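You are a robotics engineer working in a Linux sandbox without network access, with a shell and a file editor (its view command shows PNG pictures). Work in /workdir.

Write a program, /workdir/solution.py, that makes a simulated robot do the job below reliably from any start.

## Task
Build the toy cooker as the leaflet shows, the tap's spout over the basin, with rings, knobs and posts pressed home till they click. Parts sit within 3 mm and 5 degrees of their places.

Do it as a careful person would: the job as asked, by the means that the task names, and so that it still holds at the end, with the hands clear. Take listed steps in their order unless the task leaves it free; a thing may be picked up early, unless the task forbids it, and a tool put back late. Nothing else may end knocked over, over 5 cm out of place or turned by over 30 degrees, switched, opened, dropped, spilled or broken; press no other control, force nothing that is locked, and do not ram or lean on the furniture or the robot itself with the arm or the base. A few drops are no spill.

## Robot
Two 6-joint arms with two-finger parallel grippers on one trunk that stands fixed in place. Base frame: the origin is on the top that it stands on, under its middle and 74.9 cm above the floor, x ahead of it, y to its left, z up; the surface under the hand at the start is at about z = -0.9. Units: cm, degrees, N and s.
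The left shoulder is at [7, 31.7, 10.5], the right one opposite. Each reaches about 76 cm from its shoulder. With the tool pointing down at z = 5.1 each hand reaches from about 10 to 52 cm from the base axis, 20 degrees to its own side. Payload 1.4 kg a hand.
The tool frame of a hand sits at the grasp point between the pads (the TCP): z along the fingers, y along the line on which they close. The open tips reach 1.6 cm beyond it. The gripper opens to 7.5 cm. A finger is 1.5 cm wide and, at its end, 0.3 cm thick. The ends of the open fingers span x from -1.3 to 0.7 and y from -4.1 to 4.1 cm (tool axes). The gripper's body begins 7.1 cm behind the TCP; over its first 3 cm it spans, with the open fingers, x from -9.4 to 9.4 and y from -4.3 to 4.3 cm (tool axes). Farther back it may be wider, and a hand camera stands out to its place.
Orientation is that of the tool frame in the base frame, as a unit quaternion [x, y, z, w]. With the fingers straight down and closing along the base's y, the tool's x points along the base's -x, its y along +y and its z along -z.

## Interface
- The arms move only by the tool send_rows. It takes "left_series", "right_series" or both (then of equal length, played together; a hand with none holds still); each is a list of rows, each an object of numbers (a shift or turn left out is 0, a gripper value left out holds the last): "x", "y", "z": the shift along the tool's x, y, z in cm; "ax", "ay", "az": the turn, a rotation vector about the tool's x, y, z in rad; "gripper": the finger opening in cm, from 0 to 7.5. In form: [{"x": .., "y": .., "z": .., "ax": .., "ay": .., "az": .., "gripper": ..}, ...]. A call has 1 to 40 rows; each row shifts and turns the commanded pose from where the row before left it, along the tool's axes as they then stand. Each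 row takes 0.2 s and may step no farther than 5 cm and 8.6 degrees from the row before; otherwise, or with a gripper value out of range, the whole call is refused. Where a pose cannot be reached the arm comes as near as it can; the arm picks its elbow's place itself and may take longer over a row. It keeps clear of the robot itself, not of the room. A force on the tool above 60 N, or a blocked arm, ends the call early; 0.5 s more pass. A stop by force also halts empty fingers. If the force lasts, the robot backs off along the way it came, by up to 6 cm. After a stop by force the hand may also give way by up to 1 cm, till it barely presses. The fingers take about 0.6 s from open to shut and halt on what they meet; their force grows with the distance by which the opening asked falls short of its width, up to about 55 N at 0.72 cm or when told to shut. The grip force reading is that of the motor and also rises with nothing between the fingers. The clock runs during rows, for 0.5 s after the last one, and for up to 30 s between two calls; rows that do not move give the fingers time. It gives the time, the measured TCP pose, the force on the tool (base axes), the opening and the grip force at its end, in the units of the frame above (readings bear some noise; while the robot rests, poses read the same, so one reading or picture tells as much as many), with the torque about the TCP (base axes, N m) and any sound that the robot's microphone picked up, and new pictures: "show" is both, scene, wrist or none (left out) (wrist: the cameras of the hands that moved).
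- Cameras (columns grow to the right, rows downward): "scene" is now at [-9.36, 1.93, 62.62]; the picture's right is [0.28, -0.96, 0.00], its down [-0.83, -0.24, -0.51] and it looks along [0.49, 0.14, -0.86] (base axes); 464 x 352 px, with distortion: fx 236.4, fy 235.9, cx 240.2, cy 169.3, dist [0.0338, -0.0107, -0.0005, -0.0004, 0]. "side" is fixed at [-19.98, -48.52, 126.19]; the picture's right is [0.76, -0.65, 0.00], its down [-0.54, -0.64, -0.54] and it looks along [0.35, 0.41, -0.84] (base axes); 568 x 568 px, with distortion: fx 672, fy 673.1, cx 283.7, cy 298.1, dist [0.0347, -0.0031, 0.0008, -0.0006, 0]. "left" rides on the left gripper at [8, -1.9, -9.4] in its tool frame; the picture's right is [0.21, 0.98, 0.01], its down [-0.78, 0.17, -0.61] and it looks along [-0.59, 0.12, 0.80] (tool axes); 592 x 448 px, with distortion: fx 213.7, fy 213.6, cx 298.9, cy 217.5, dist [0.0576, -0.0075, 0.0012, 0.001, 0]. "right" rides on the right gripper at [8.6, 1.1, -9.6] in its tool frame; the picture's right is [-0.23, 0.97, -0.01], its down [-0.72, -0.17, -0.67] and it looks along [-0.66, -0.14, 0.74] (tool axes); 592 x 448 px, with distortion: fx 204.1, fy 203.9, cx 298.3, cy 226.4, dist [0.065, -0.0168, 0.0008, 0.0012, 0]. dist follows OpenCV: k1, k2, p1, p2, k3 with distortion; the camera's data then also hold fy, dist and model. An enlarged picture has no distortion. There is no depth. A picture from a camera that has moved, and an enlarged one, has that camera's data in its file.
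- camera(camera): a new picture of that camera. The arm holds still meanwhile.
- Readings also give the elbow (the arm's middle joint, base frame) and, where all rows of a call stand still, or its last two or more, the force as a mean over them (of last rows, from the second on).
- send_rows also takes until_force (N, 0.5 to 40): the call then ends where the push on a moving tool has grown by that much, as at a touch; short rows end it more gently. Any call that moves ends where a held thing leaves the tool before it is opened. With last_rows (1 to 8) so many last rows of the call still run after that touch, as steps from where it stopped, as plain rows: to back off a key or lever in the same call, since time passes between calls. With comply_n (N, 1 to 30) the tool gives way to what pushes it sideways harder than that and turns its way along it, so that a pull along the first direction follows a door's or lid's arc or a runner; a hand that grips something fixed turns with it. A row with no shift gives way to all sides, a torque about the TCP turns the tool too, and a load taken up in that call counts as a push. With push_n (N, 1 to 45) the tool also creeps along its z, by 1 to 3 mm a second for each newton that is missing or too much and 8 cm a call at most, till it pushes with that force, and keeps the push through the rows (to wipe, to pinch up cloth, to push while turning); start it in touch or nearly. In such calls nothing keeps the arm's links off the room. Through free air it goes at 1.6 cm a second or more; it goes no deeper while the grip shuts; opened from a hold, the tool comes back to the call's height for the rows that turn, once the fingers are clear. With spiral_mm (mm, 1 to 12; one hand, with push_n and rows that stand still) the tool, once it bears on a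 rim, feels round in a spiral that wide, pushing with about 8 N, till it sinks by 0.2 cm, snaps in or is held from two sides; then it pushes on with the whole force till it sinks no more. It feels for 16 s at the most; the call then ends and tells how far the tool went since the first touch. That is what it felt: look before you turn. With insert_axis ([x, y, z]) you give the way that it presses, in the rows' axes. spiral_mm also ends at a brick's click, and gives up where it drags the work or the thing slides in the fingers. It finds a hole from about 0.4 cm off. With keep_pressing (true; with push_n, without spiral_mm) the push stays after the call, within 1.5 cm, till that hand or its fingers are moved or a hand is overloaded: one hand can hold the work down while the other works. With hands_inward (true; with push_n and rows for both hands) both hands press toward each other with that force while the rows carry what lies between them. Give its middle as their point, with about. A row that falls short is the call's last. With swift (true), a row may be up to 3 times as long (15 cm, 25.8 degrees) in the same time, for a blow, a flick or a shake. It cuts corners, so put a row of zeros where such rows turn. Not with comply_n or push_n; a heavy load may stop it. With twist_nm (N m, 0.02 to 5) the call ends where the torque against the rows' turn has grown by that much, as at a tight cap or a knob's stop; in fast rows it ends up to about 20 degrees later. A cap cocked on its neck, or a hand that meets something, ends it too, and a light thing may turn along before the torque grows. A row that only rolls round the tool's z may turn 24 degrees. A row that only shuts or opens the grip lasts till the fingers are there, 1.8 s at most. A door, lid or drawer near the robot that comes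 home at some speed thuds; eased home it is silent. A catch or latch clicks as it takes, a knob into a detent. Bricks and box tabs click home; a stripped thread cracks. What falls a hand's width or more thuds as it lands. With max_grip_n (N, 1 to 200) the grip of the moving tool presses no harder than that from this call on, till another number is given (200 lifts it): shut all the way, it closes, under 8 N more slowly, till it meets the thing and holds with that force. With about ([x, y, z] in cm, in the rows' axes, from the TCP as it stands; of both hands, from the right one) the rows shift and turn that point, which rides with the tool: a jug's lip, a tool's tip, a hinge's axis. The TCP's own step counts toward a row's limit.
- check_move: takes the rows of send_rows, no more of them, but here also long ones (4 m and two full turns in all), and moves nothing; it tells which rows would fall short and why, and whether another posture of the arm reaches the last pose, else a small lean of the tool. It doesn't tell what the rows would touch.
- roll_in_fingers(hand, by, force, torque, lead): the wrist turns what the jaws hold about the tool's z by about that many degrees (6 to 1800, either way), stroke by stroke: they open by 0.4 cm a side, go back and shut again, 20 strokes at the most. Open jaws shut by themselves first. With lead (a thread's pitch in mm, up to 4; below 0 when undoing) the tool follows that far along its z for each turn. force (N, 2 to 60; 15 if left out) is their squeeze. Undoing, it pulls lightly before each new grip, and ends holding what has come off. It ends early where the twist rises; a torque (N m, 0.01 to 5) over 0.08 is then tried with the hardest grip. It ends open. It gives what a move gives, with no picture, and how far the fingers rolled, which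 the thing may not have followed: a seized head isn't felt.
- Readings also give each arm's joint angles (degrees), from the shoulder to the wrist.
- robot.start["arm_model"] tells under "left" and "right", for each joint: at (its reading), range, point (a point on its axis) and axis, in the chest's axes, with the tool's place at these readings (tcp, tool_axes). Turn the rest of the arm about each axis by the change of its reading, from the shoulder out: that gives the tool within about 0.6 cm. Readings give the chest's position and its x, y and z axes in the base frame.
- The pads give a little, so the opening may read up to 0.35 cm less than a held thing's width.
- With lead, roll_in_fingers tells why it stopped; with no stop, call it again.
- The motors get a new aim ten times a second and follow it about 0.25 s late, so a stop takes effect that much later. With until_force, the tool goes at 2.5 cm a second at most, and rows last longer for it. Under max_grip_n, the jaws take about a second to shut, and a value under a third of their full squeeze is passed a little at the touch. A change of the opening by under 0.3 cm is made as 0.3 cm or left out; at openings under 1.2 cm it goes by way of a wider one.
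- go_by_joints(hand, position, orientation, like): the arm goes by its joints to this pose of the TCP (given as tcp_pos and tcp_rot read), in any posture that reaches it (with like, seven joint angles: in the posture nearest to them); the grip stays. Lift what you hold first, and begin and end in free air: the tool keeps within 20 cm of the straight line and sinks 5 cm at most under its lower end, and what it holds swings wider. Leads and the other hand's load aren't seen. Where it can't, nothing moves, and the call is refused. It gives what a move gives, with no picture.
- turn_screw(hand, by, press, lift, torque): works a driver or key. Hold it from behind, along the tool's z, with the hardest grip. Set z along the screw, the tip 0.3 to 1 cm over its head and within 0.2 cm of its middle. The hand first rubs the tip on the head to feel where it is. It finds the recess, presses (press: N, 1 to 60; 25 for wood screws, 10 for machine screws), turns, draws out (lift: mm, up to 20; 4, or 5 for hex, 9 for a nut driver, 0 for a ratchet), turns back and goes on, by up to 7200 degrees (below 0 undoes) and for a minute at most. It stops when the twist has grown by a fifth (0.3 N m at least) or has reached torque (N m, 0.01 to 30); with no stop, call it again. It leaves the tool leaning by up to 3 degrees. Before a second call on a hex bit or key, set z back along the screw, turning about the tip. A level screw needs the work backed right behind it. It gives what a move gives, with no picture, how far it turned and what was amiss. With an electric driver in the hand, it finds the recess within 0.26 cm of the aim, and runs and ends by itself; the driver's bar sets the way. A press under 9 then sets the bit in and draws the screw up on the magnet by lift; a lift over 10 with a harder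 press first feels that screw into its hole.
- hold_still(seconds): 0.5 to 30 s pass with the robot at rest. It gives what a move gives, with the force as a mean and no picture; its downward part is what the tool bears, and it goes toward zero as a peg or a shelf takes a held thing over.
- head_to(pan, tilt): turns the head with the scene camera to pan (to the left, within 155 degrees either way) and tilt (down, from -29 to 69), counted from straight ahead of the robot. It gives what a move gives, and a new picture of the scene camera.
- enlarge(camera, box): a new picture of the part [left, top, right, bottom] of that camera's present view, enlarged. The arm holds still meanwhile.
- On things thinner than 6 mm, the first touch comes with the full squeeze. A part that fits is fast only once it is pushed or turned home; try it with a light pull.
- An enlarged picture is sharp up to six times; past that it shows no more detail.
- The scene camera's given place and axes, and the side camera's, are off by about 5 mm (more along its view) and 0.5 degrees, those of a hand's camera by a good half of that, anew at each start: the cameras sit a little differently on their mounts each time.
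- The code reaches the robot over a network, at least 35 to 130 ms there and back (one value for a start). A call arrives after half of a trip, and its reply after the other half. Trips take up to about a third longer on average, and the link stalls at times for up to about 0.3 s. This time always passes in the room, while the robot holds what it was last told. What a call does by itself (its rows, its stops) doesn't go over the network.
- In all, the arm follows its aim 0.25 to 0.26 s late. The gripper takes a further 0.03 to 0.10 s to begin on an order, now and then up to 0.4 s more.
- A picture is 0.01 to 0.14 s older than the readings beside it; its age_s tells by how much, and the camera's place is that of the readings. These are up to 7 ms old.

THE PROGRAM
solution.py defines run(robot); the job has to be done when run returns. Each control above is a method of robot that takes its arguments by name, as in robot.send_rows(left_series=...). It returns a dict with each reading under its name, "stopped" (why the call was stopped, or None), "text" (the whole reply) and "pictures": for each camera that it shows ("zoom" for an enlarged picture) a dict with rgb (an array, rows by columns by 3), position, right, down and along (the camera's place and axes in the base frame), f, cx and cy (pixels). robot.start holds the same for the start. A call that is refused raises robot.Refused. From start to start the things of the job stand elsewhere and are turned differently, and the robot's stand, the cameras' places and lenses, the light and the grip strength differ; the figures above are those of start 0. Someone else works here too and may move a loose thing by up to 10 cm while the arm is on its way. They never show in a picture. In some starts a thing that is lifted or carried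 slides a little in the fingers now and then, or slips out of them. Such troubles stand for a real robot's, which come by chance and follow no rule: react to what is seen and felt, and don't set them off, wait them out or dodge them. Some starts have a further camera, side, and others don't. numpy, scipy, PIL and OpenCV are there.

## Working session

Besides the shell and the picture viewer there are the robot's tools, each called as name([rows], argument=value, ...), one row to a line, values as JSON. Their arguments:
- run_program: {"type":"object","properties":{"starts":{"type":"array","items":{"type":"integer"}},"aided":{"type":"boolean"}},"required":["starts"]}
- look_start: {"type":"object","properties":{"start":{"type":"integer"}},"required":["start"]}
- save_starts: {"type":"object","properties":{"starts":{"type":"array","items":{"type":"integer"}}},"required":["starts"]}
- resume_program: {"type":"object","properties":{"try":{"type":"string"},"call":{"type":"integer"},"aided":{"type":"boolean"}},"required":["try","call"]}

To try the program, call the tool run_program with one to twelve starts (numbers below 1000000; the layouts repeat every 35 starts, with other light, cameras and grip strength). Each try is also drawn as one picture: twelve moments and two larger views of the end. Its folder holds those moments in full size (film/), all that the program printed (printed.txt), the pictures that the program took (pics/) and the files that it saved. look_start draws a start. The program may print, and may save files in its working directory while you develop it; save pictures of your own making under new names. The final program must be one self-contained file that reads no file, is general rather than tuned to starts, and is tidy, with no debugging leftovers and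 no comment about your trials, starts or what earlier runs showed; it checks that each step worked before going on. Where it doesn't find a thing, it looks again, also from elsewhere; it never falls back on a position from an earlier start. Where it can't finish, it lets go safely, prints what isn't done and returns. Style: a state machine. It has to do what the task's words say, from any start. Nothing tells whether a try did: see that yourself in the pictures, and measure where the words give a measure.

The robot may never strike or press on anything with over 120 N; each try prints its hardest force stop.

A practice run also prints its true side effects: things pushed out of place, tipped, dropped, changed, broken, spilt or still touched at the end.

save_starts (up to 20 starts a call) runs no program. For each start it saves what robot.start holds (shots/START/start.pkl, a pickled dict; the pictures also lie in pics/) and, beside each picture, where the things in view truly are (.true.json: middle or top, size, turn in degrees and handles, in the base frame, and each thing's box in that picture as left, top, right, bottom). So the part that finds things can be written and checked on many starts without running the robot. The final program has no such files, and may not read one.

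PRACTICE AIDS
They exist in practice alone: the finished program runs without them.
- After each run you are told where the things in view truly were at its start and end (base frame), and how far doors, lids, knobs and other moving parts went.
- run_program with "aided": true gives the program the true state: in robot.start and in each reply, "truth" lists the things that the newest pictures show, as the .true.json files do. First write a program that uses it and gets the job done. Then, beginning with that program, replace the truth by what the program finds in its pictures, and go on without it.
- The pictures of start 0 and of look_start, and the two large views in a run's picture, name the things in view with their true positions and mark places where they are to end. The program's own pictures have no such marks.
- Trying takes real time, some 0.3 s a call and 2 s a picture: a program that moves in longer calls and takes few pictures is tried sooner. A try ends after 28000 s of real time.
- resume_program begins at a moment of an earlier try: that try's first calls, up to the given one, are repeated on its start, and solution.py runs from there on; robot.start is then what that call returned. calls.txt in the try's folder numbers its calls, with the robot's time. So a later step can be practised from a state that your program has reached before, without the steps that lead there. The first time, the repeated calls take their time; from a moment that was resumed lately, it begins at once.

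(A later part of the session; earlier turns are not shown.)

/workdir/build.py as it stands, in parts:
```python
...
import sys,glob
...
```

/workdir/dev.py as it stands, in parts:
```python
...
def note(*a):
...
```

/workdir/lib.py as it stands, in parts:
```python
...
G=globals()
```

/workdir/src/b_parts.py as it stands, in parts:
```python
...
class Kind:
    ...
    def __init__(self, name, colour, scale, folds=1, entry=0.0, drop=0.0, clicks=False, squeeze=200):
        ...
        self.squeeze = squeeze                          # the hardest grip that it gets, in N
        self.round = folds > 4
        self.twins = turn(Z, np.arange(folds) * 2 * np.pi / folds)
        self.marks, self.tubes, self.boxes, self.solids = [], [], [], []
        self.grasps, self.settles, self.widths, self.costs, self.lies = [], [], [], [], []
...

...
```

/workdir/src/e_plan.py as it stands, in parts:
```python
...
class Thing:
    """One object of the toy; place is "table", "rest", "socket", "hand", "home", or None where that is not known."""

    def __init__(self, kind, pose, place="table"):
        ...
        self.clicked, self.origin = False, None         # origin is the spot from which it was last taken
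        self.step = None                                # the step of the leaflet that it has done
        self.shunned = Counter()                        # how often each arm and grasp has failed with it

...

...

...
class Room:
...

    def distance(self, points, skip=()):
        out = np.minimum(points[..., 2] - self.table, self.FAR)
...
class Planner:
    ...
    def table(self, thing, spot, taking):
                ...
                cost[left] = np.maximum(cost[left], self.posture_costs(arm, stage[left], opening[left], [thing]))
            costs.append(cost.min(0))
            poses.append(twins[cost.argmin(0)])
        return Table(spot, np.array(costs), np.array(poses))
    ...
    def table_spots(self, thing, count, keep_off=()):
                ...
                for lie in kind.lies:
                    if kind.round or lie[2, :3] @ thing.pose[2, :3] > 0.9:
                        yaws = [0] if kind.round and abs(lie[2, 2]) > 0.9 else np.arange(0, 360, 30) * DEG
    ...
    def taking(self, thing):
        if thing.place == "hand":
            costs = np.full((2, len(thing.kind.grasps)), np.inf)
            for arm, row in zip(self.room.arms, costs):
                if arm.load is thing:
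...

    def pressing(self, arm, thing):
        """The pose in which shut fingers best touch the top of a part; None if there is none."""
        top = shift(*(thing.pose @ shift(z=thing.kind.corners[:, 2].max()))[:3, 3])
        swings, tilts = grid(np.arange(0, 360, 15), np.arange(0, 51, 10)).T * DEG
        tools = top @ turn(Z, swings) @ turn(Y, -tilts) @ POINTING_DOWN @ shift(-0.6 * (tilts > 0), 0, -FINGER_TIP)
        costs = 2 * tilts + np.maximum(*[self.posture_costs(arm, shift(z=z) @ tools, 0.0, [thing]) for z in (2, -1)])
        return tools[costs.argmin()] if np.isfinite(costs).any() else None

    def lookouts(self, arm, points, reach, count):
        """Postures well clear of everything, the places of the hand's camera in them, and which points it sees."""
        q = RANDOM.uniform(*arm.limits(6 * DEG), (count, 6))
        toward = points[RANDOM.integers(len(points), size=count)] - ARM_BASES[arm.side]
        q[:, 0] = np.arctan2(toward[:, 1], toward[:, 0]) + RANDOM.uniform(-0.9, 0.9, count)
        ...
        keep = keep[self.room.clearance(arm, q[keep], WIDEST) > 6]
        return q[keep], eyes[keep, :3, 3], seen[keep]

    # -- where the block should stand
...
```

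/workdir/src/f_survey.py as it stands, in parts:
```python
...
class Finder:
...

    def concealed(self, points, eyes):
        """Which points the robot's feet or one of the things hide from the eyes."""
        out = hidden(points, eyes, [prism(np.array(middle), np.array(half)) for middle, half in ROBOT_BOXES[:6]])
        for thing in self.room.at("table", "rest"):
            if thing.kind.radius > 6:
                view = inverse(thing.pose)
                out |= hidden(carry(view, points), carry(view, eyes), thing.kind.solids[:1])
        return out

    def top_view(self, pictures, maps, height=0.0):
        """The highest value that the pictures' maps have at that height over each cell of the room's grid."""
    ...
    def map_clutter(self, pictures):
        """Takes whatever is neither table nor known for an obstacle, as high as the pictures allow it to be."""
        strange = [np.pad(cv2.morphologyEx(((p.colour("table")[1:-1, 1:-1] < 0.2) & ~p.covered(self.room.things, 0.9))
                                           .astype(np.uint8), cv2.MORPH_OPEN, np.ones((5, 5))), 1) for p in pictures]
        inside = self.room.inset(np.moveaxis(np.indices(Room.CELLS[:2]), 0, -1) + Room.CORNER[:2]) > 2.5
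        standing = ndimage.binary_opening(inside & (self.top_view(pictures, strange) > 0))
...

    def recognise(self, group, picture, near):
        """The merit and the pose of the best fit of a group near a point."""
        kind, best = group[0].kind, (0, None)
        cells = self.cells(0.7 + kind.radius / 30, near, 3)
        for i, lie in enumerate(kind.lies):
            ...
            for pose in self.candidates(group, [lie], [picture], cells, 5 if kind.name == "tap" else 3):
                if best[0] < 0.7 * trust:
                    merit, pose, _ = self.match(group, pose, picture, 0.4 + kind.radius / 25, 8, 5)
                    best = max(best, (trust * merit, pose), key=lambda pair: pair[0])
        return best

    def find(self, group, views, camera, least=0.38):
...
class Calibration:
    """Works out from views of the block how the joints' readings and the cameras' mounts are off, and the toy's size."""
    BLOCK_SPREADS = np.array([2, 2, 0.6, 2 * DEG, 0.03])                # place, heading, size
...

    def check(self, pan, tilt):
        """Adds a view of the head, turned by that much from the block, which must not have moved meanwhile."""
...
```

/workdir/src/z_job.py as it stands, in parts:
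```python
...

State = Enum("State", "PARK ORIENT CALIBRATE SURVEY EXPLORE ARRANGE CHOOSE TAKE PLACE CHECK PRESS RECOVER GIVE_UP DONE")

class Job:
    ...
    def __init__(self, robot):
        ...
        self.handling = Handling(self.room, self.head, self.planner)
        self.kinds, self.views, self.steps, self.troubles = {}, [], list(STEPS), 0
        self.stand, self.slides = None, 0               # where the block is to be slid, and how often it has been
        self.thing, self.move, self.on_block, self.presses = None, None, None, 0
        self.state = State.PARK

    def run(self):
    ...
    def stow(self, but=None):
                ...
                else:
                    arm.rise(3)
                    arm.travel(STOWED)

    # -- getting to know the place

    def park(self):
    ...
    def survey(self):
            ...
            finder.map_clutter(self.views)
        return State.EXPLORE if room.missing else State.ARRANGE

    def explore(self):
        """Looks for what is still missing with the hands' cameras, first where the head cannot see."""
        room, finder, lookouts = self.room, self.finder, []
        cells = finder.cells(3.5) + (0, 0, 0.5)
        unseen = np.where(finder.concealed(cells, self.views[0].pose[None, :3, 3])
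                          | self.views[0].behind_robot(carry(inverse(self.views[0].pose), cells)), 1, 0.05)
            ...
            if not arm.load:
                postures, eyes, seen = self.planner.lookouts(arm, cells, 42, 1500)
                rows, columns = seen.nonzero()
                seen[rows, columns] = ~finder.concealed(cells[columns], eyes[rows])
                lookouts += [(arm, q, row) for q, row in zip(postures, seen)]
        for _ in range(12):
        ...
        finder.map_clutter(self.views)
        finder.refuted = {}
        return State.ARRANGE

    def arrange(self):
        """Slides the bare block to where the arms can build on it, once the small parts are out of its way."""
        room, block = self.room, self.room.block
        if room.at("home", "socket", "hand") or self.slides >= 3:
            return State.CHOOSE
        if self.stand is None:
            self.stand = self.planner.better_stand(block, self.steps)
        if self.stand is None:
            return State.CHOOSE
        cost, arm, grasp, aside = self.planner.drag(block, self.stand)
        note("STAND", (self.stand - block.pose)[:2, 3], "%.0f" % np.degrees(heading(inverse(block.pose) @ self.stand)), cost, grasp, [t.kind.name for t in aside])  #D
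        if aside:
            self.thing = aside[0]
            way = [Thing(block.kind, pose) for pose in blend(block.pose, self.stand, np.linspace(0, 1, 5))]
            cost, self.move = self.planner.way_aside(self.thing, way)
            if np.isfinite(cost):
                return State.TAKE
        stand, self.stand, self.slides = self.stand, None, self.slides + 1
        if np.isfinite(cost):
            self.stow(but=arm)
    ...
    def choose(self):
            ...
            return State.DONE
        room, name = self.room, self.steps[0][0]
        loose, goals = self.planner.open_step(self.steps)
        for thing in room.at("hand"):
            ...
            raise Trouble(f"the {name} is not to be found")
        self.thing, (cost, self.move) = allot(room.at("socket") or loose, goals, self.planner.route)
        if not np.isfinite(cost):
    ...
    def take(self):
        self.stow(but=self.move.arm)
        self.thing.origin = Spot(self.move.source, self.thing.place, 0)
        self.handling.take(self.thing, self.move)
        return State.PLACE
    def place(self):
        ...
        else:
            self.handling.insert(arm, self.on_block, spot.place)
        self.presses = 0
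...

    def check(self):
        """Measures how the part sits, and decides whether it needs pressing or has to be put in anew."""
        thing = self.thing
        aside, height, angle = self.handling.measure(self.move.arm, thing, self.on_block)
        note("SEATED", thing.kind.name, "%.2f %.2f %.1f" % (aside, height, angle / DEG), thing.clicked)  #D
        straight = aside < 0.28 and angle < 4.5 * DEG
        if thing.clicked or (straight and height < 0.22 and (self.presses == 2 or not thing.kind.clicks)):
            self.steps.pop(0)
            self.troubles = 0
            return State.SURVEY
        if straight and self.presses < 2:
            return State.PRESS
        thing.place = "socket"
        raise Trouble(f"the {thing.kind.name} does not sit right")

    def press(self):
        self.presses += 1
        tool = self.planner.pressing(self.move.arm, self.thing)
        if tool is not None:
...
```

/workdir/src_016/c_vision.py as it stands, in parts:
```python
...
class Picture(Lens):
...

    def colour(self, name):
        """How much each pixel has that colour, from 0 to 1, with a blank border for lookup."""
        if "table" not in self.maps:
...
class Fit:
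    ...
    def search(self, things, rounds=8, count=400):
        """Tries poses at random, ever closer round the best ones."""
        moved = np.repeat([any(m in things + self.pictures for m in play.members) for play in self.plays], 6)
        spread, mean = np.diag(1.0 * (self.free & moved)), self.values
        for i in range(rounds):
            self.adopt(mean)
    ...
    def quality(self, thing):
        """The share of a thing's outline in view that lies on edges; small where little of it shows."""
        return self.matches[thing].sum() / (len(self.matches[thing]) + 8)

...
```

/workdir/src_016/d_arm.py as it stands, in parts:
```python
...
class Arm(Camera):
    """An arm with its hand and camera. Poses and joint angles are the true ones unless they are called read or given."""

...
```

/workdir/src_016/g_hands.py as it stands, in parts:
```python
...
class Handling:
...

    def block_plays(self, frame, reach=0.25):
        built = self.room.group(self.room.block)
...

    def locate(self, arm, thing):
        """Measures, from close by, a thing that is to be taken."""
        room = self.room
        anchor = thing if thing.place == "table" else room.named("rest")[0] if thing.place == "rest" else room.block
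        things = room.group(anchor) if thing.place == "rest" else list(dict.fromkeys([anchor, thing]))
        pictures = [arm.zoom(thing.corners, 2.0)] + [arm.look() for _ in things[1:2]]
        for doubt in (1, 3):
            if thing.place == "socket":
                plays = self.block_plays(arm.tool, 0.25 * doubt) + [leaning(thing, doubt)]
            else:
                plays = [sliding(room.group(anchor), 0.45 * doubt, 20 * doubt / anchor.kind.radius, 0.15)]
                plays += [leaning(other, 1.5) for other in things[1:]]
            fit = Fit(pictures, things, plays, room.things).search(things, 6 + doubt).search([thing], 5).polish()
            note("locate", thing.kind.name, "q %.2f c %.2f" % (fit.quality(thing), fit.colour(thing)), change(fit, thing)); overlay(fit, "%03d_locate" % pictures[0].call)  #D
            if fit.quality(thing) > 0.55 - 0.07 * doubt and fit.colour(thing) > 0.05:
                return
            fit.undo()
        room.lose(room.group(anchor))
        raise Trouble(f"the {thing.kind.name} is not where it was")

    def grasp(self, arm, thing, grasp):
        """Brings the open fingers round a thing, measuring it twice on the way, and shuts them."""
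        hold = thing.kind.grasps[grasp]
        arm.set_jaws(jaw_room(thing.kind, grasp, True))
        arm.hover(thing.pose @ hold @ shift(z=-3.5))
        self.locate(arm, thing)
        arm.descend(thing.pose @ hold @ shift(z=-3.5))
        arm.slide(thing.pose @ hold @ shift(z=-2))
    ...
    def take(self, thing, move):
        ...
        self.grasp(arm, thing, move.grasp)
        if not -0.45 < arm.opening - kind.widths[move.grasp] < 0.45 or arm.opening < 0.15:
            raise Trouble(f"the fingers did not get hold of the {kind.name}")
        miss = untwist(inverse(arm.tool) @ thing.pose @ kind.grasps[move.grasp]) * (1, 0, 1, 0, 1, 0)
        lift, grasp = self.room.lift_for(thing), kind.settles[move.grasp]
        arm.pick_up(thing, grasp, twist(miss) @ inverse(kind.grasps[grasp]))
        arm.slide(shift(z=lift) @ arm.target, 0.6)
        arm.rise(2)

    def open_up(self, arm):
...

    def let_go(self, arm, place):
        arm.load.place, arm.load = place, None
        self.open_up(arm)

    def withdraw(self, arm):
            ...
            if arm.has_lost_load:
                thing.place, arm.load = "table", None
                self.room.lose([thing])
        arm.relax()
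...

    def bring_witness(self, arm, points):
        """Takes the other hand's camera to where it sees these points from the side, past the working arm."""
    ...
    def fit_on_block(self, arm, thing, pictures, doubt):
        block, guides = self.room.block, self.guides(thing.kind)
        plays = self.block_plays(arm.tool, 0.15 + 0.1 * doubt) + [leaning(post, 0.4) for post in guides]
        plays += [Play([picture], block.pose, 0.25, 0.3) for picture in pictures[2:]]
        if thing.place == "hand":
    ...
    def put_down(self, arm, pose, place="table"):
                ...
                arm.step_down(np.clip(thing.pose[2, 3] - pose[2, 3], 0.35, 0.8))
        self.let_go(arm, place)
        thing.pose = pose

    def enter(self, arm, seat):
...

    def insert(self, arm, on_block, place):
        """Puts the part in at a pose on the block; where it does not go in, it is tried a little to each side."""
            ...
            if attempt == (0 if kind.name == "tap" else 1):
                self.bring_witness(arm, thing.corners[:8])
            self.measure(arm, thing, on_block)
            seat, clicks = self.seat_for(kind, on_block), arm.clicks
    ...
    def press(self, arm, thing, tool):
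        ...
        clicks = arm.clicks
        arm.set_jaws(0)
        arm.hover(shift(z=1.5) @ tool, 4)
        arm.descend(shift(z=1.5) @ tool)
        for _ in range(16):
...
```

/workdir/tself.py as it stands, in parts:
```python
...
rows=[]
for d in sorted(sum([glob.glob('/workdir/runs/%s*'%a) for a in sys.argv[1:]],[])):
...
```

View /workdir/v/a.png

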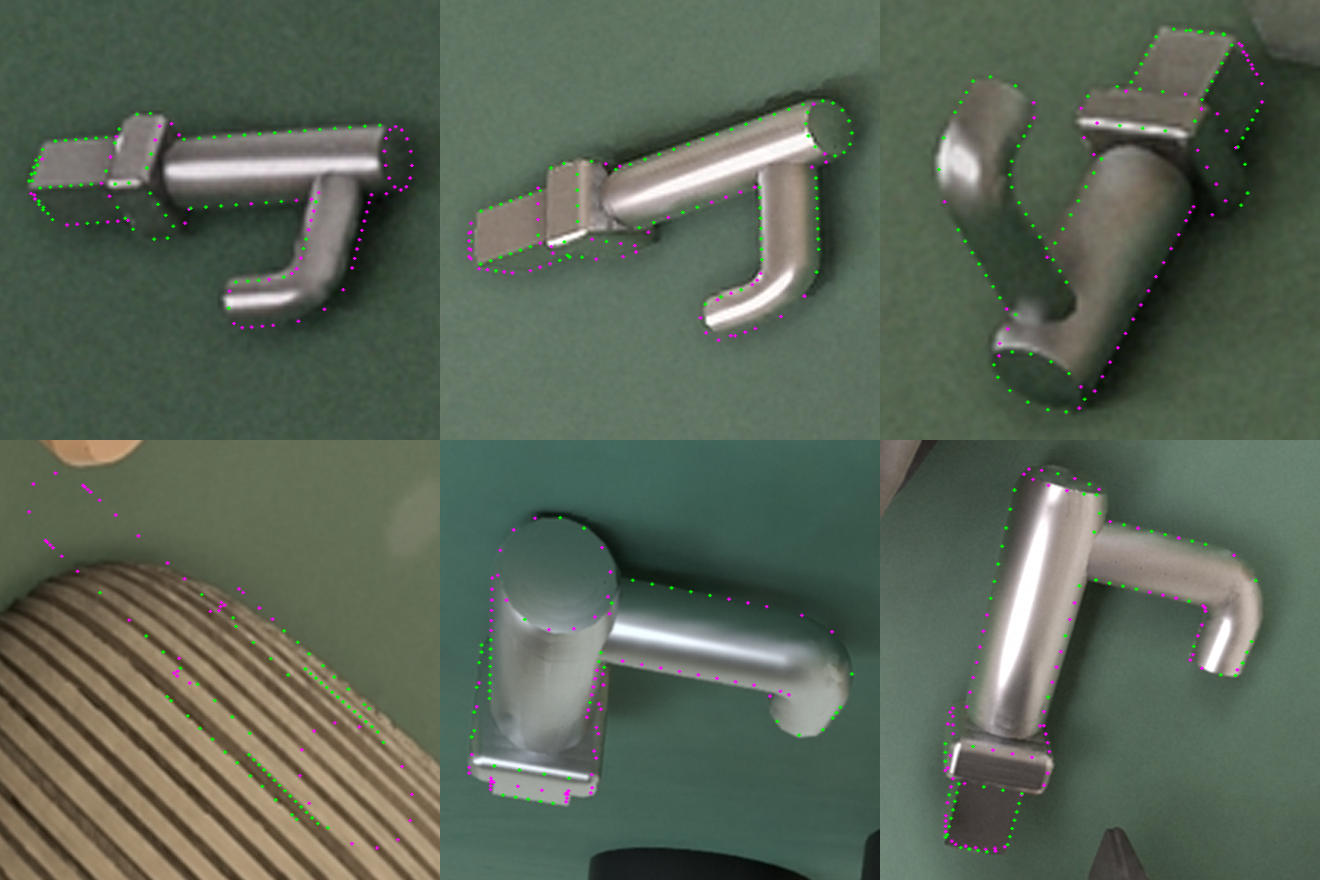

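```bash
cd /workdir && ./py <<'E'
from ed import *
sub('b','''        self.round = folds > 4
''','''        self.round = folds > 4
        self.contrast = 0.7 if colour == "metal" else 1  # a part that mirrors the table shows less of its outline
''')
sub('c','''        return self.matches[thing].sum() / (len(self.matches[thing]) + 8)''','''        return self.matches[thing].sum() / (len(self.matches[thing]) + 8) / thing.kind.contrast''',
'''    def colour(self, name):
        """How much each''','''    def strange(self, things):
        """Which pixels show neither the table, nor the robot, nor one of the things, with a blank border for lookup."""
        mask = (self.colour("table")[1:-1, 1:-1] < 0.2) & ~self.covered(things, 0.9)
        return np.pad(cv2.morphologyEx(mask.astype(np.uint8), cv2.MORPH_OPEN, np.ones((5, 5))), 1)

    def colour(self, name):
        """How much each''',
'''        """Tries poses at random, ever closer round the best ones."""
        moved = np.repeat([any(m in things + self.pictures for m in play.members) for play in self.plays], 6)
        spread, mean = np.diag(1.0 * (self.free & moved)), self.values
''','''        """Tries poses of things at random, ever closer round the best ones; cameras go by the fit's first thing."""
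        leaders = things + self.pictures * (self.things[0] in things)
        moved = np.repeat([play.members[0] in leaders for play in self.plays], 6)
        spread, mean = np.diag(1.0 * (self.free & moved)), self.values
''')
sub('f','''        strange = [np.pad(cv2.morphologyEx(((p.colour("table")[1:-1, 1:-1] < 0.2) & ~p.covered(self.room.things, 0.9))
                                           .astype(np.uint8), cv2.MORPH_OPEN, np.ones((5, 5))), 1) for p in pictures]
''','''        strange = [picture.strange(self.room.things) for picture in pictures]
''',
'''                if best[0] < 0.7 * trust:
                    merit, pose, _ = self.match(group, pose, picture, 0.4 + kind.radius / 25, 8, 5)
                    best = max(best, (trust * merit, pose), key=lambda pair: pair[0])
        return best
''','''                if best[0] * kind.contrast < 0.7 * trust:
                    merit, pose, _ = self.match(group, pose, picture, 0.4 + kind.radius / 25, 8, 5)
                    around = Thing(kind, pose).middle + min(kind.radius, 6) * halo(picture.pose[:3, 3] - near, 24)
                    crowded = lookup(strange, picture.pixels(around)).mean() * (kind.name == "tap")
                    best = max(best, (trust * merit * ramp(crowded, 0.55, 0.17), pose), key=lambda pair: pair[0])
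        return best
''',
'''        kind, best = group[0].kind, (0, None)
''','''        kind, best, strange = group[0].kind, (0, None), picture.strange(self.room.things)
''',
'''    def recognise(self''','''    def showing(self, parts, picture):
        """How well each of these parts shows at its place on the block."""
        block = self.room.block
        fit = Fit([picture], [block] + parts, [Play([picture], block.pose, 0.4, 0.6)], self.room.things)
        fit.search([block], 7).polish(0.15)
        self.fit = fit  #D
        return [fit.quality(part) for part in parts]

    def recognise(self''')
redef('f','    def concealed','')
sub('e','''    def distance(self, points, skip=()):''','''    def concealed(self, points, eyes):
        """Which points the robot's feet or one of the large things hide from the eyes."""
        out = hidden(points, eyes, [prism(np.array(middle), np.array(half)) for middle, half in ROBOT_BOXES[:6]])
        for thing in self.at("table", "rest", "home"):
            if thing.kind.radius > 6:
                view = inverse(thing.pose)
                out |= hidden(carry(view, points), carry(view, eyes), thing.kind.solids[:1])
        return out

    def distance(self, points, skip=()):''',
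'''        self.step = None                                # the step of the leaflet that it has done
''','''        self.showing = 0                                # how well the head has seen it at home
''',
'''            costs.append(cost.min(0))
''','''            cost += RANDOM.uniform(0, min(sum(thing.shunned.values()), 3), (len(twins), 1))
            costs.append(cost.min(0))
''',
'''if kind.round or lie[2, :3] @ thing.pose[2, :3] > 0.9:''','''if kind.round or lie[2, :3] @ thing.pose[2, :3] > 0.9 or (kind.name, thing.place) == ("tap", "hand"):''',
'''        """The pose in which shut fingers best touch the top of a part; None if there is none."""
        top = shift(*(thing.pose @ shift(z=thing.kind.corners[:, 2].max()))[:3, 3])
''','''        """The pose in which shut fingers best touch the top of a part, at its high side if it leans; None if none."""
        x, y, z = thing.kind.corners.max(0)
        uphill = unit(thing.pose[2, :2]) * (length(thing.pose[2, :2] * (x, y)) > 0.12 or thing.kind.name == "basin")
        top = shift(*(thing.pose @ shift(*uphill * np.clip((x - 0.9, y - 0.9), 0, None) * 1.2 ** thing.kind.round, z))[:3, 3])
''')
redef('e','    def pressing','''
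    def pressing(self, arm, thing):
        """The pose in which shut fingers best touch the top of a part, a wide one at its high side; or None."""
        x, _, z = thing.kind.corners.max(0)
        slope = thing.pose[2, :2] * (1, thing.kind.round)
        off_middle = x > 2 and (length(slope) * x > 0.12 or thing.kind.name == "basin")
        top = shift(*(thing.pose @ shift(*0.87 * x * off_middle * unit(slope), z))[:3, 3])
        swings, tilts = grid(np.arange(0, 360, 15), np.arange(0, 51, 10)).T * DEG
        tools = top @ turn(Z, swings) @ turn(Y, -tilts) @ POINTING_DOWN @ shift(-0.6 * (tilts > 0), 0, -FINGER_TIP)
        costs = 2 * tilts + np.maximum(*[self.posture_costs(arm, shift(z=z) @ tools, 0.0, [thing]) for z in (2, -0.5)])
        return tools[costs.argmin()] if np.isfinite(costs).any() else None
''')
redef('g','    def block_plays','''
    def plays(self, anchor, arm, reach):
        """How the block or the rest may be off, with all that stands in it, as an arm's camera sees it."""
        group = self.room.group(anchor)
        return [Play(group, arm.tool, 0.1, 0.15), sliding(group, reach, 3.5 * reach, 0)]
''')
redef('g','    def locate','''
    def locate(self, arm, thing):
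        """Measures, from close by, a thing that is to be taken; a part in the rest is placed by the rest."""
        room = self.room
        anchor = thing if thing.place == "table" else room.named("rest")[0] if thing.place == "rest" else room.block
        judged = anchor if thing.place == "rest" else thing
        things = [t for t in room.group(anchor) if t in (anchor, judged) or (t.place, t.kind.name) == ("rest", "post")]
        pictures = [arm.zoom(thing.corners, 2.0)] + ([] if thing is anchor else [arm.look()])
        for doubt in (1, 3):
            if thing is anchor:
                plays = [sliding(room.group(thing), 0.45 * doubt, 20 * doubt / thing.kind.radius, 0.15)]
            else:
                plays = self.plays(anchor, arm, 0.35 * doubt)
                plays += [leaning(thing, 0.1 * doubt ** 2, doubt ** 2)] * (thing is judged)
            fit = Fit(pictures, things, plays, room.things)
            fit.search([anchor], 6 + doubt).search([judged], 4 + doubt, 400 * doubt).polish()
            note("locate", thing.kind.name, "q %.2f c %.2f" % (fit.quality(judged), fit.colour(thing)), change(fit, thing)); overlay(fit, "%03d_locate" % pictures[0].call); self.fit = fit  #D
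            if fit.quality(judged) > 0.54 - 0.04 * doubt and (thing is not anchor or fit.colour(thing) > 0.05):
                return
            fit.undo()
        room.lose([thing] if thing is not anchor and fit.quality(anchor) > 0.5 else room.group(anchor))
        raise Trouble(f"the {thing.kind.name} is not where it was")
''')
sub('g','''        hold = thing.kind.grasps[grasp]
        arm.set_jaws(jaw_room(thing.kind, grasp, True))
        arm.hover(thing.pose @ hold @ shift(z=-3.5))
        self.locate(arm, thing)
''','''        hold, expected = thing.kind.grasps[grasp], thing.pose
        arm.set_jaws(jaw_room(thing.kind, grasp, True))
        arm.hover(thing.pose @ hold @ shift(z=-3.5))
        self.locate(arm, thing)
        cost = self.planner.posture_costs(arm, thing.pose @ hold[None], arm.opening, [thing])
        if np.dot(gap(expected, thing.pose), (1, 4)) > 1 and np.isinf(cost):
            raise Trouble(f"the {thing.kind.name} has moved")
''',
'''        lift, grasp = self.room.lift_for(thing), kind.settles[move.grasp]
        arm.pick_up(thing, grasp, twist(miss) @ inverse(kind.grasps[grasp]))
        arm.slide(shift(z=lift) @ arm.target, 0.6)
        arm.rise(2)
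''','''        grasp, tool = kind.settles[move.grasp], arm.target
        thing.origin = Spot(thing.pose, thing.place, self.room.lift_for(thing))
        arm.pick_up(thing, grasp, twist(miss) @ inverse(kind.grasps[grasp]))
        arm.slide(shift(z=thing.origin.lift) @ tool, 0.6)
        arm.rise(2)
        if thing.origin.place == "rest" and not self.rest_stays(arm):
            arm.slide(tool, 0.4)
            self.let_go(arm, *thing.origin[:2])
            raise Trouble(f"the {kind.name} sticks in the rest")

    def rest_stays(self, arm):
        """Whether the rest still stands on the table, as far as the hand's camera can tell."""
        rest = self.room.named("rest")[0]
        fit = Fit([arm.look()], [rest], self.plays(rest, arm, 0.4), self.room.things).search([rest], 7).polish()
        note("rest stays %.2f" % fit.quality(rest), len(fit.matches[rest]), change(fit, rest))  #D
        if fit.quality(rest) < 0.45:
            fit.undo()
        return fit.quality(rest) > 0.4 or len(fit.matches[rest]) < 30
''',
'''    def let_go(self, arm, place):
        arm.load.place, arm.load = place, None
''','''    def let_go(self, arm, pose, place):
        arm.load.pose, arm.load.place, arm.load = pose, place, None
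''',
'''                thing.place, arm.load = "table", None
''','''                thing.place = arm.load = None
''',
'''        if not -0.45 < arm.opening - kind.widths[move.grasp] < 0.45 or arm.opening < 0.15:
''','''        if arm.opening < 0.15:
            self.room.lose([thing])
        if arm.opening < 0.15 or abs(arm.opening - kind.widths[move.grasp]) > 0.45:
''',
'''        plays = self.block_plays(arm.tool, 0.15 + 0.1 * doubt) + [leaning(post, 0.4) for post in guides]
''','''        plays = self.plays(block, arm, 0.15 + 0.1 * doubt) + [leaning(post, 0.05, 0.4) for post in guides]
''',
'''        if thing.place == "hand":
            arm.grip = inverse(arm.tool) @ thing.pose
''','''        if fit.quality(thing) < 0.38 and not thing.clicked:
            fit.undo()
            raise Trouble(f"the {kind.name} is not seen where it should be")
        if thing.place == "hand":
            arm.grip = inverse(arm.tool) @ thing.pose
''',
'''        self.let_go(arm, place)
        thing.pose = pose
''','''        self.let_go(arm, pose, place)
''',
'''    def insert(self, arm, on_block, place):''','''    def insert(self, arm, on_block):''',
'''                self.bring_witness(arm, thing.corners[:8])
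''','''                self.bring_camera(self.room.other(arm), thing.corners[:8])
''',
'''                self.let_go(arm, place)
                thing.pose = self.seat_for(kind, on_block)
''','''                self.let_go(arm, self.seat_for(kind, on_block), "socket")
''',
'''        arm.set_jaws(0)
        arm.hover(shift(z=1.5) @ tool, 4)
''','''        arm.rise(3)
        arm.hover(shift(z=1.5) @ tool, 4)
        arm.set_jaws(0)
''')
redef('g','    def bring_witness','''
    def bring_camera(self, arm, points):
        """Takes a hand's camera to where it sees these points from the side, past the other arm."""
        other = self.room.other(arm)
        postures, eyes, seen = self.planner.lookouts(arm, points, 50, 20000)
        centres, radii = other.balls(other.q[None], other.opening)
        merits = [(row & ~behind_balls(points - eye, centres[0] - eye, radii + 1)).mean()
                  - (length(eye - points[0]) + eye[2]) / 150 for eye, row in zip(eyes, seen)]
        if max(merits, default=0) > 0.1:
            arm.travel(postures[np.argmax(merits)], 5)
''')
sub('e','''        return q[keep], eyes[keep, :3, 3], seen[keep]
''','''        q, eyes, seen = q[keep], eyes[keep, :3, 3], seen[keep]
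        rows, columns = seen.nonzero()
        seen[rows, columns] = ~self.room.concealed(points[columns], eyes[rows])
        return q, eyes, seen
''')
sub('z','State = Enum("State", "PARK ORIENT CALIBRATE SURVEY EXPLORE ARRANGE CHOOSE TAKE PLACE CHECK PRESS RECOVER GIVE_UP DONE")',
'''State = Enum("State", "PARK ORIENT CALIBRATE SURVEY EXPLORE REVIEW ARRANGE CHOOSE TAKE PLACE CHECK PRESS "
                      "RECOVER GIVE_UP DONE")''',
'''        self.kinds, self.views, self.steps, self.troubles = {}, [], list(STEPS), 0
''','''        self.kinds, self.views, self.troubles, self.searches = {}, [], 0, 0
        self.done = {}                                  # the part that each finished step has put in
''',
'''        self.thing, self.move, self.on_block, self.presses = None, None, None, 0
        self.state = State.PARK
''','''        self.step, self.thing, self.move, self.on_block, self.presses = None, None, None, None, 0
        self.state = State.PARK

    @property
    def steps(self):
        return [step for step in STEPS if step not in self.done]
''',
'''                    arm.travel(STOWED)

''','''                    arm.travel(STOWED)
                    arm.resync()

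''',
'''        return State.EXPLORE if room.missing else State.ARRANGE
''','''        if not room.missing:
            self.searches = 0
        wanted = ["block"] + [name for name, _ in self.steps[:1]]
        urgent = any(thing.kind.name in wanted for group in room.missing for thing in group)
        return State.EXPLORE if room.missing and self.searches < (3 if urgent else 1) else State.REVIEW
''',
'''        room, finder, lookouts = self.room, self.finder, []
''','''        room, finder, lookouts = self.room, self.finder, []
        self.searches += 1
''','finder.concealed(cells, self','room.concealed(cells, self',
'''                postures, eyes, seen = self.planner.lookouts(arm, cells, 42, 1500)
                rows, columns = seen.nonzero()
                seen[rows, columns] = ~finder.concealed(cells[columns], eyes[rows])
''','''                postures, _, seen = self.planner.lookouts(arm, cells, 42, 1500)
''',
'''        finder.refuted = {}
        return State.ARRANGE
''','''        finder.refuted = {}
        return State.REVIEW

    def review(self):
        """Looks whether the parts that no click holds are still in place; a doubtful one is checked from close by."""
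        room, steps = self.room, [step for step in STEPS[::-1] if step in self.done and not self.done[step].clicked]
        if not steps or room.at("socket", "hand"):
            return State.ARRANGE
        parts = [self.done[step] for step in steps]
        picture = self.head.zoom(np.vstack([thing.corners for thing in room.group(room.block)]), 1)
        for step, part, showing in zip(steps, parts, self.finder.showing(parts, picture)):
            note("  review", part.kind.name, "%.2f %.2f" % (showing, part.showing))  #D
            if showing < 0.62 * part.showing:
                arm = min(room.arms, key=lambda arm: abs(length(arm.base[:3, 3] - part.middle) - 40))
                self.handling.bring_camera(arm, part.corners[part.corners[:, 2] > room.block.pose[2, 3]])
                self.step, self.thing, self.move, self.presses = step, part, self.move._replace(arm=arm), 0
                self.on_block = shift(*np.multiply(step[1], part.kind.scale))
                del self.done[step]
                return State.CHECK
            part.showing = max(showing, part.showing)
        return State.ARRANGE
''',
'''        room, name = self.room, self.steps[0][0]
''','''        room, self.step, name = self.room, self.steps[0], self.steps[0][0]
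''',
'''allot(room.at("socket") or loose, goals, self.planner.route)''','''allot(started or loose, goals, self.planner.route)''',
'''        self.thing, (cost, self.move) = allot''','''        started = [thing for thing in loose if thing.place == "socket"]
        self.thing, (cost, self.move) = allot''',
'''        self.thing.origin = Spot(self.move.source, self.thing.place, 0)
''','',
'self.handling.insert(arm, self.on_block, spot.place)','self.handling.insert(arm, self.on_block)')
redef('z','    def check','''
    def check(self):
        """Measures how the part sits, and decides whether it needs pressing or has to be put in anew."""
        thing = self.thing
        thing.place, thing.showing = "socket", 0
        if thing.clicked:
            thing.place, self.done[self.step] = "home", thing
        aside, height, angle = self.handling.measure(self.move.arm, thing, self.on_block)
        note("SEATED", thing.kind.name, "%.2f %.2f %.1f" % (aside, height, angle / DEG), thing.clicked)  #D
        seated = aside < 0.28 and height < 0.22 and angle < 4.5 * DEG
        if thing.clicked or (seated and (self.presses == 2 or not thing.kind.clicks)):
            thing.place, self.done[self.step], self.troubles = "home", thing, 0
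            thing.pose = self.handling.seat_for(thing.kind, self.on_block)
            return State.SURVEY
        if aside < 0.5 and angle < 20 * DEG and self.presses < 2:
            return State.PRESS
        raise Trouble(f"the {thing.kind.name} does not sit right")
''')
E
python3 build.py dev; python3 lint.py; cat rp.py
```

```text
2462 lines
undefined STOP in snapshot
undefined RESUME in run
undefined PATCH in run
long 889 121
long 1396 121
long 1748 121
"""dev: replay a run's log through the current code. rp.py rundir [extra files]"""
from lib import *
def readlog(d):
    L=[]
    with open(d+'/log.pkl','rb') as f:
        while True:
            try: L.append(pickle.load(f))
            except EOFError: break
    by={}
    for f in sorted(glob.glob(d+'/pics/*.png'),key=lambda f:int(os.path.basename(f).split('_')[0])): by.setdefault(f.split('_')[-1][:-4],[]).append(f)
    for n,k,r in L:
        for c,p in r.get('pictures',{}).items():
            if by.get(c): p['file']=by[c].pop(0)
    return L
def withrgb(r):
    r=dict(r); r['pictures']={c:dict(p,rgb=cv2.imread(p['file'])[:,:,::-1].copy()) for c,p in r.get('pictures',{}).items()}; return r
class End(BaseException): pass
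class Replay:
    class Refused(Exception): pass
    def __init__(s,d,upto=10**9): s.L=readlog(os.path.abspath(d))[:upto+1]; s.i=0; s.start=withrgb(s.L[0][2])
    def __getattr__(s,n):
        def f(**k):
            s.i+=1
            if s.i>=len(s.L) or s.L[s.i][0]!=n: raise End('%d %s vs %s'%(s.i,n,s.L[s.i][0] if s.i<len(s.L) else None))
            return withrgb(s.L[s.i][2])
        return f
def load(*extra):
    for f in sorted(glob.glob('/workdir/src/[y-z]_*.py'))+['/workdir/dev.py']+['/workdir/'+e for e in extra]: exec(compile(open(f).read(),f,'exec'),G)
    os.makedirs('/workdir/tmp',exist_ok=True); os.chdir('/workdir/tmp'); os.system('rm -rf notes.txt log.pkl ov')
if __name__=='__main__':
    R=Replay(sys.argv[1]); load(*sys.argv[2:])
    try: G['run'](R)
    except End as e: print('END',e)
    print(open('notes.txt').read()[-3000:])
```

```bash
cd /workdir && ./py <<'E'
from ed import *
sub('z','self.move._replace(arm=arm), 0','Move(arm, 0, None, None), 0')
sub('e','"""One object of the toy; place is "table", "rest", "socket", "hand", "home", or None where that is not known."""','"""One object of the toy; place is "table", "rest", "socket", "hand", "home", or None if it is not known."""')
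sub('d','''"""An arm with its hand and camera. Poses and joint angles are the true ones unless they are called read or given."""''','''"""An arm with its hand and camera. Poses and joint angles are the true ones unless called read or given."""''')
sub('f','''"""Works out from views of the block how the joints' readings and the cameras' mounts are off, and the toy's size."""''','''"""Works out from views of the block how joint readings and camera mounts are off, and the toy's size."""''')
E
cat > treg.py <<'E'
"""treg.py run what(locate|measure) [filter]: redo recorded fits with the current code"""
from fd import *
import re
def redo(R,c,what):
    a=c
    while R.L[a-1-R.base][0] in ('camera','enlarge','head_to'): a-=1
    job=R.job(a-1); pics=[R.pic(i,job) for i in range(a,c+1) if R.L[i-R.base][0]!='head_to']
    arm=[x for x in job.room.arms if x.side==R.L[a-R.base][1]['camera']][0]; o=job.room.other(arm)
    if len(pics)==4: o.aim=o.q
    if arm.load: arm.load.pose=arm.tool@arm.grip
    q=list(pics)
    for cam in job.room.arms+[job.head]: cam.look=cam.zoom=lambda *x:q.pop(0)
    out=[]; G['note']=lambda *x:out.append(' '.join(map(str,x))); G['overlay']=lambda fit,name:setattr(job,'fit',fit)
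    try:
        if what=='locate': job.handling.locate(arm,job.room.block if job.state.name=='ARRANGE' else job.thing)
        else: job.handling.measure(arm,job.thing,job.on_block)
    except G['Trouble'] as e: out.append('TROUBLE '+str(e))
    return job,out
short=lambda s:re.sub(r' +',' ',s.replace('locate','').replace('measure',''))
if __name__=='__main__':
  for d in sorted(glob.glob('/workdir/runs/%s*'%sys.argv[1])):
    R=Run(d); old={}
    for l in open(d+'/notes.txt'):
        w=l.split()
        if len(w)>2 and w[2]==sys.argv[2] and re.search((sys.argv[3:]or[''])[0],l): old.setdefault(int(w[0][1:]),[]).append(' '.join(w[3:8]))
    for c in old:
        job,out=redo(R,c,sys.argv[2]); print(d[-2:],c,job.thing and job.thing.kind.name,old[c][0],'=>',short(' | '.join(out)),flush=True)
E
python3 build.py dev; python3 treg.py 016 locate 'board|post' | cut -c1-170
```

```text
2462 lines
35 652 post post q 0.80 c 1.00 =>  post q 0.66 c 1.00 [-0.03 0.06 -0.03 -0.06 0.04 0.07]
35 657 post post q 0.77 c 0.99 =>  post q 0.63 c 0.98 [-0.03 0.01 0.03 -0.05 0.15 -0.03]
36 840 post post q 0.73 c 0.70 =>  post q 0.66 c 0.68 [-0.15 -0.13 0.05 -0.26 0.06 0.01]
36 845 post post q 0.80 c 0.98 =>  post q 0.64 c 0.98 [-0.07 -0.15 0.01 -0.22 0.05 -0.06]
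36 893 post post q 0.70 c 0.18 =>  post q 0.00 c 0.20 [-0.09 0.11 0.02 -0.01 0.01 0.16] | post q 0.00 c 0.20 [-0.09 0.11 0.02 -0.01 0. 0.19] | TROUBLE the post is not whe
36 898 post post q 0.86 c 0.72 =>  post q 0.00 c 0.72 [-0.08 0.06 -0.05 0.03 0.01 0.72] | post q 0.00 c 0.72 [-0.08 0.06 -0.05 0.04 0.01 0.89] | TROUBLE the post is not w
36 943 board board q 0.43 c 0.78 =>  board q 0.86 c 0.16 [-0.12 -0.06 0.1 0.02 0.01 0.03]
41 623 post post q 0.84 c 0.99 =>  post q 0.68 c 1.00 [-0.08 -0.4 0.02 0.03 0.32 -0.54]
41 628 post post q 0.81 c 0.98 =>  post q 0.64 c 0.99 [-0.05 -0.34 -0.11 0.13 0.27 -0.52]
41 682 post post q 0.78 c 0.97 =>  post q 0.83 c 0.97 [ 0.09 0.19 -0.03 -0.04 0.03 0.11]
41 687 post post q 0.87 c 0.98 =>  post q 0.87 c 0.98 [0.03 0.17 0.02 0.08 0.02 0.12]
41 735 board board q 0.73 c 0.65 =>  board q 0.86 c 0.68 [ 0.1 0.07 -0.03 -0.04 0.03 0.17]
41 740 board board q 0.88 c 0.58 =>  board q 0.88 c 0.68 [ 0.02 0.09 -0.11 -0.03 -0.02 -0.03]
42 703 post post q 0.77 c 0.98 =>  post q 0.67 c 1.00 [ 0.14 -0.05 0.14 0.11 0.64 0.16]
42 708 post post q 0.82 c 0.98 =>  post q 0.29 c 0.98 [ 0.05 0.17 -0.04 0.11 0.47 4.64] | post q 0.27 c 0.98 [ 0.05 0.16 -0.04 0.11 0.47 5.01] | TROUBLE the post is not w
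42 762 post post q 0.78 c 1.00 =>  post q 0.74 c 1.00 [-0.05 0.03 -0. -0.23 0.03 0.08]
42 766 post post q 0.76 c 1.00 =>  post q 0.74 c 0.99 [-0.06 -0.01 -0.01 -0.19 -0.04 0.02]
42 812 board board q 0.59 c 0.10 =>  board q 0.86 c 0.00 [-0.32 0.28 0.16 -0.02 0. 2.3 ]
42 817 board board q 0.34 c 0.00 =>  board q 0.64 c 0.03 [-0.37 0.29 0.11 -0.01 0.03 2.22]
42 834 board board q 0.62 c 0.12 =>  board q 0.89 c 0.16 [-0.05 -0.08 0.11 -0. 0.03 0.09]
42 839 board board q 0.53 c 0.05 =>  board q 0.84 c 0.05 [-0.03 -0.13 0.11 0. 0.01 0.07]
42 856 board board q 0.59 c 0.07 =>  board q 0.76 c 0.00 [ 0.03 -0.18 0.14 0.02 0.08 0.11]
42 861 board board q 0.30 c 0.04 =>  board q 0.57 c 0.03 [-0.06 -0.17 0.14 -0.02 0.03 -0.02]
43 548 post post q 0.78 c 1.00 =>  post q 0.71 c 1.00 [-0.03 -0.07 0.09 0.15 -0.08 0.04]
43 553 post post q 0.78 c 1.00 =>  post q 0.76 c 1.00 [-0.08 -0.09 0.1 0.1 -0.03 0. ]
43 605 post post q 0.64 c 1.00 =>  post q 0.79 c 1.00 [ 0.09 0.02 -0.09 -0.02 -0.28 0. ]
43 610 post post q 0.80 c 1.00 =>  post q 0.73 c 1.00 [ 0.11 0. -0.06 0.03 -0.15 -0.07]
43 653 board board q 0.65 c 0.18 =>  board q 0.87 c 0.18 [-0.11 -0.01 -0.01 -0.02 -0.03 0.31]
43 658 board board q 0.60 c 0.13 =>  board q 0.76 c 0.20 [-0.1 0.02 -0.04 -0.01 -0.01 0.34]
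```

```bash
cd /workdir && (python3 treg.py 016_start43 measure; python3 treg.py 016_start61 measure) | sed -E 's/blk \[[^]]*\]//g; s/ n [0-9]+( [0-9]+)?//g' | cut -c1-200
```

```text
43 120 basin q 0.87 0.74 =>  q 0.87 0.74  part [ 0.19 0.2 0.06 -0.13 -0.2 -0.12]
43 124 basin q 0.88 0.72 =>  q 0.88 0.72  part [ 0.17 0.24 0.03 0.06 -0.18 -0.04]
43 144 basin q 0.84 0.69 =>  q 0.84 0.65  part [ 0.13 0.14 0. -0.19 -0.17 -0.08]
43 150 basin q 0.85 0.80 =>  q 0.85 0.80  part [ 0. 0.01 0.03 -0.07 -0.06 -0.11]
43 177 tap q 0.66 0.57 =>  q 0.76 0.84  part [-0.08 0.04 0.01 0.01 1.21 -0.17]
43 183 tap q 0.77 0.54 =>  q 0.77 0.76  part [-0.07 0.02 -0.03 -0.15 1.33 -0.07]
43 206 tap q 0.78 0.51 =>  q 0.78 0.76  part [-0.09 0.02 -0.03 0.39 1.83 -0.24]
43 228 tap q 0.78 0.57 =>  q 0.78 0.81  part [-0.05 0.01 -0.04 0.27 2.18 -0.19]
43 247 tap q 0.76 0.47 =>  q 0.76 0.68  part [-0.2 -0. 0. 0.35 -1.02 -0.22]
43 253 tap q 0.77 0.52 =>  q 0.77 0.75  part [ 0.01 -0.01 -0.03 -0.16 -0.88 -0.3 ]
43 280 ring q 0.83 0.75 =>  q 0.83 0.75  part [-0.01 -0.04 0.02 0.13 -0.11 -0.02]
43 284 ring q 0.81 0.75 =>  q 0.78 0.75  part [ 0.01 -0.07 0.03 0.21 -0.28 -0.05]
43 312 ring q 0.83 0.70 =>  q 0.82 0.71  part [ 0.08 -0.03 0.04 -0.2 -0.09 -0.1 ]
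43 361 ring q 0.77 0.75 =>  q 0.77 0.75  part [ 0.07 0.03 0.02 0.07 -0.06 -0.06]
43 366 ring q 0.85 0.74 =>  q 0.85 0.74  part [ 0.06 0. 0.02 0.04 -0.15 -0.06]
43 392 ring q 0.85 0.77 =>  q 0.85 0.78  part [-0.07 0.07 -0.01 -0.03 0.1 0.01]
43 413 red knob q 0.68 0.64 =>  q 0.68 0.64  part [-0.01 0.02 -0.04 0.52 0.58 0.01]
43 417 red knob q 0.72 0.65 =>  q 0.72 0.64  part [ 0.04 0.1 -0. 0.62 0.62 0.04]
43 442 red knob q 0.80 0.70 =>  q 0.80 0.70  part [-0.1 -0.13 -0.02 0.23 0.55 -0.15]
43 462 red knob q 0.71 0.66 =>  q 0.71 0.66  part [ 0.02 0.01 -0.01 0.38 0.66 0.02]
43 466 red knob q 0.73 0.65 =>  q 0.73 0.65  part [-0.04 0.05 0.03 0.32 0.38 0.03]
43 491 red knob q 0.75 0.69 =>  q 0.75 0.69  part [ 0.07 -0.03 0.01 0.5 0.72 0.03]
43 511 blue knob q 0.76 0.65 =>  q 0.76 0.65  part [ 0.01 -0. 0.03 0.22 0.8 0.01]
43 515 blue knob q 0.78 0.62 =>  q 0.77 0.62  part [ 0.02 -0. 0.03 0.08 0.89 0.01]
43 541 blue knob q 0.85 0.70 =>  q 0.85 0.70  part [ 0.04 0. 0.01 0.24 0.88 -0.01]
43 566 post q 0.91 0.85 =>  q 0.91 0.85  part [ 0.02 -0.02 0.13 -0.06 -0.56 -0.26]
43 570 post q 0.87 0.86 =>  q 0.87 0.86  part [ 0.02 0.02 0.12 -0.01 -0.35 -0.1 ]
43 598 post q 0.81 0.79 =>  q 0.81 0.79  part [-0.04 0.01 0.03 0.25 0.06 0.18]
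43 618 post q 0.91 0.77 =>  q 0.91 0.77  part [-0.16 0.03 0.05 -0.3 -0.42 -0.66]
43 622 post q 0.83 0.78 =>  q 0.83 0.77  part [-0.14 0.03 0.05 -0.22 -0.42 -0.51]
43 646 post q 0.79 0.71 =>  q 0.79 0.71  part [-0.03 0. 0.03 0.09 -0.08 0.25]
43 670 board q 0.66 0.77 =>  q 0.67 0.79  part [-0.05 0.03 0.12 0.17 -0.63 0.14]
43 674 board q 0.71 0.82 =>  q 0.71 0.81  part [-0.1 0.03 0.08 0.2 -0.46 0.1 ]
43 700 board q 0.67 0.81 =>  q 0.67 0.66  part [ 0.03 -0.03 0.05 -0.1 0.04 -0.23]
43 705 board q 0.82 0.79 =>  q 0.79 0.66  part [ 0.11 -0.01 -0.57 0.24 1.67 -0.12]
43 726 plank q 0.69 0.68 =>  q 0.73 0.76  part [-0.09 -0.09 0.01 -0.22 1.56 0.22]
43 730 plank q 0.71 0.69 =>  q 0.73 0.71  part [ 0.02 -0.11 0.07 -0.19 1.03 0.15]
43 747 plank q 0.74 0.66 =>  q 0.70 0.66  part [-0.02 -0.07 0.05 0.15 -0.55 0.42]
43 752 plank q 0.78 0.74 =>  q 0.78 0.74  part [-0.06 -0.22 -0.21 0.06 -0.44 0.44]
61 206 basin q 0.72 0.73 =>  q 0.72 0.73  part [ 0.04 0. 0. -0.2 0.04 -0.01]
61 210 basin q 0.74 0.77 =>  q 0.74 0.78  part [-0.03 0.01 -0.01 -0.09 0.21 0.02]
61 227 basin q 0.72 0.82 =>  q 0.72 0.82  part [ 0.01 -0.02 0.03 -0.09 0.1 -0.01]
61 232 basin q 0.70 0.86 =>  q 0.70 0.86  part [ 0.01 0.03 -0.01 -0.22 0.16 -0.04]
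61 256 tap q 0.81 0.48 =>  q 0.81 0.68  part [ 0.05 -0.04 0.08 -0.48 -0.17 0.08]
61 262 tap q 0.85 0.51 =>  q 0.85 0.72  part [ 0.05 -0.02 0.02 -0.5 -0.05 0.11]
61 278 tap q 0.82 0.56 =>  q 0.82 0.79  part [ 0.07 0.03 0.01 -0.22 0.15 0.02]
61 303 tap q 0.87 0.56 =>  q 0.87 0.80  part [-0.01 0.03 -0.06 0.5 0.3 0.09]
61 309 tap q 0.75 0.17 =>  q 0.89 0.23  part [ 0.02 0.49 -0.38 5.57 0.64 -0.11] | q 0.89 0.19  part [ 0.24 -1.19 1.59 -16.27 -3.25 0.03] | TROUBLE the tap is not seen where it should be
61 333 tap q 0.48 0.18 =>  q 0.80 0.79  part [-0.01 0.06 -0.02 0.43 0.36 0.39]
61 350 tap q 0.79 0.21 =>  q 0.79 0.81  part [ 0.01 0.05 -0. 0.81 0.3 0.46]
```

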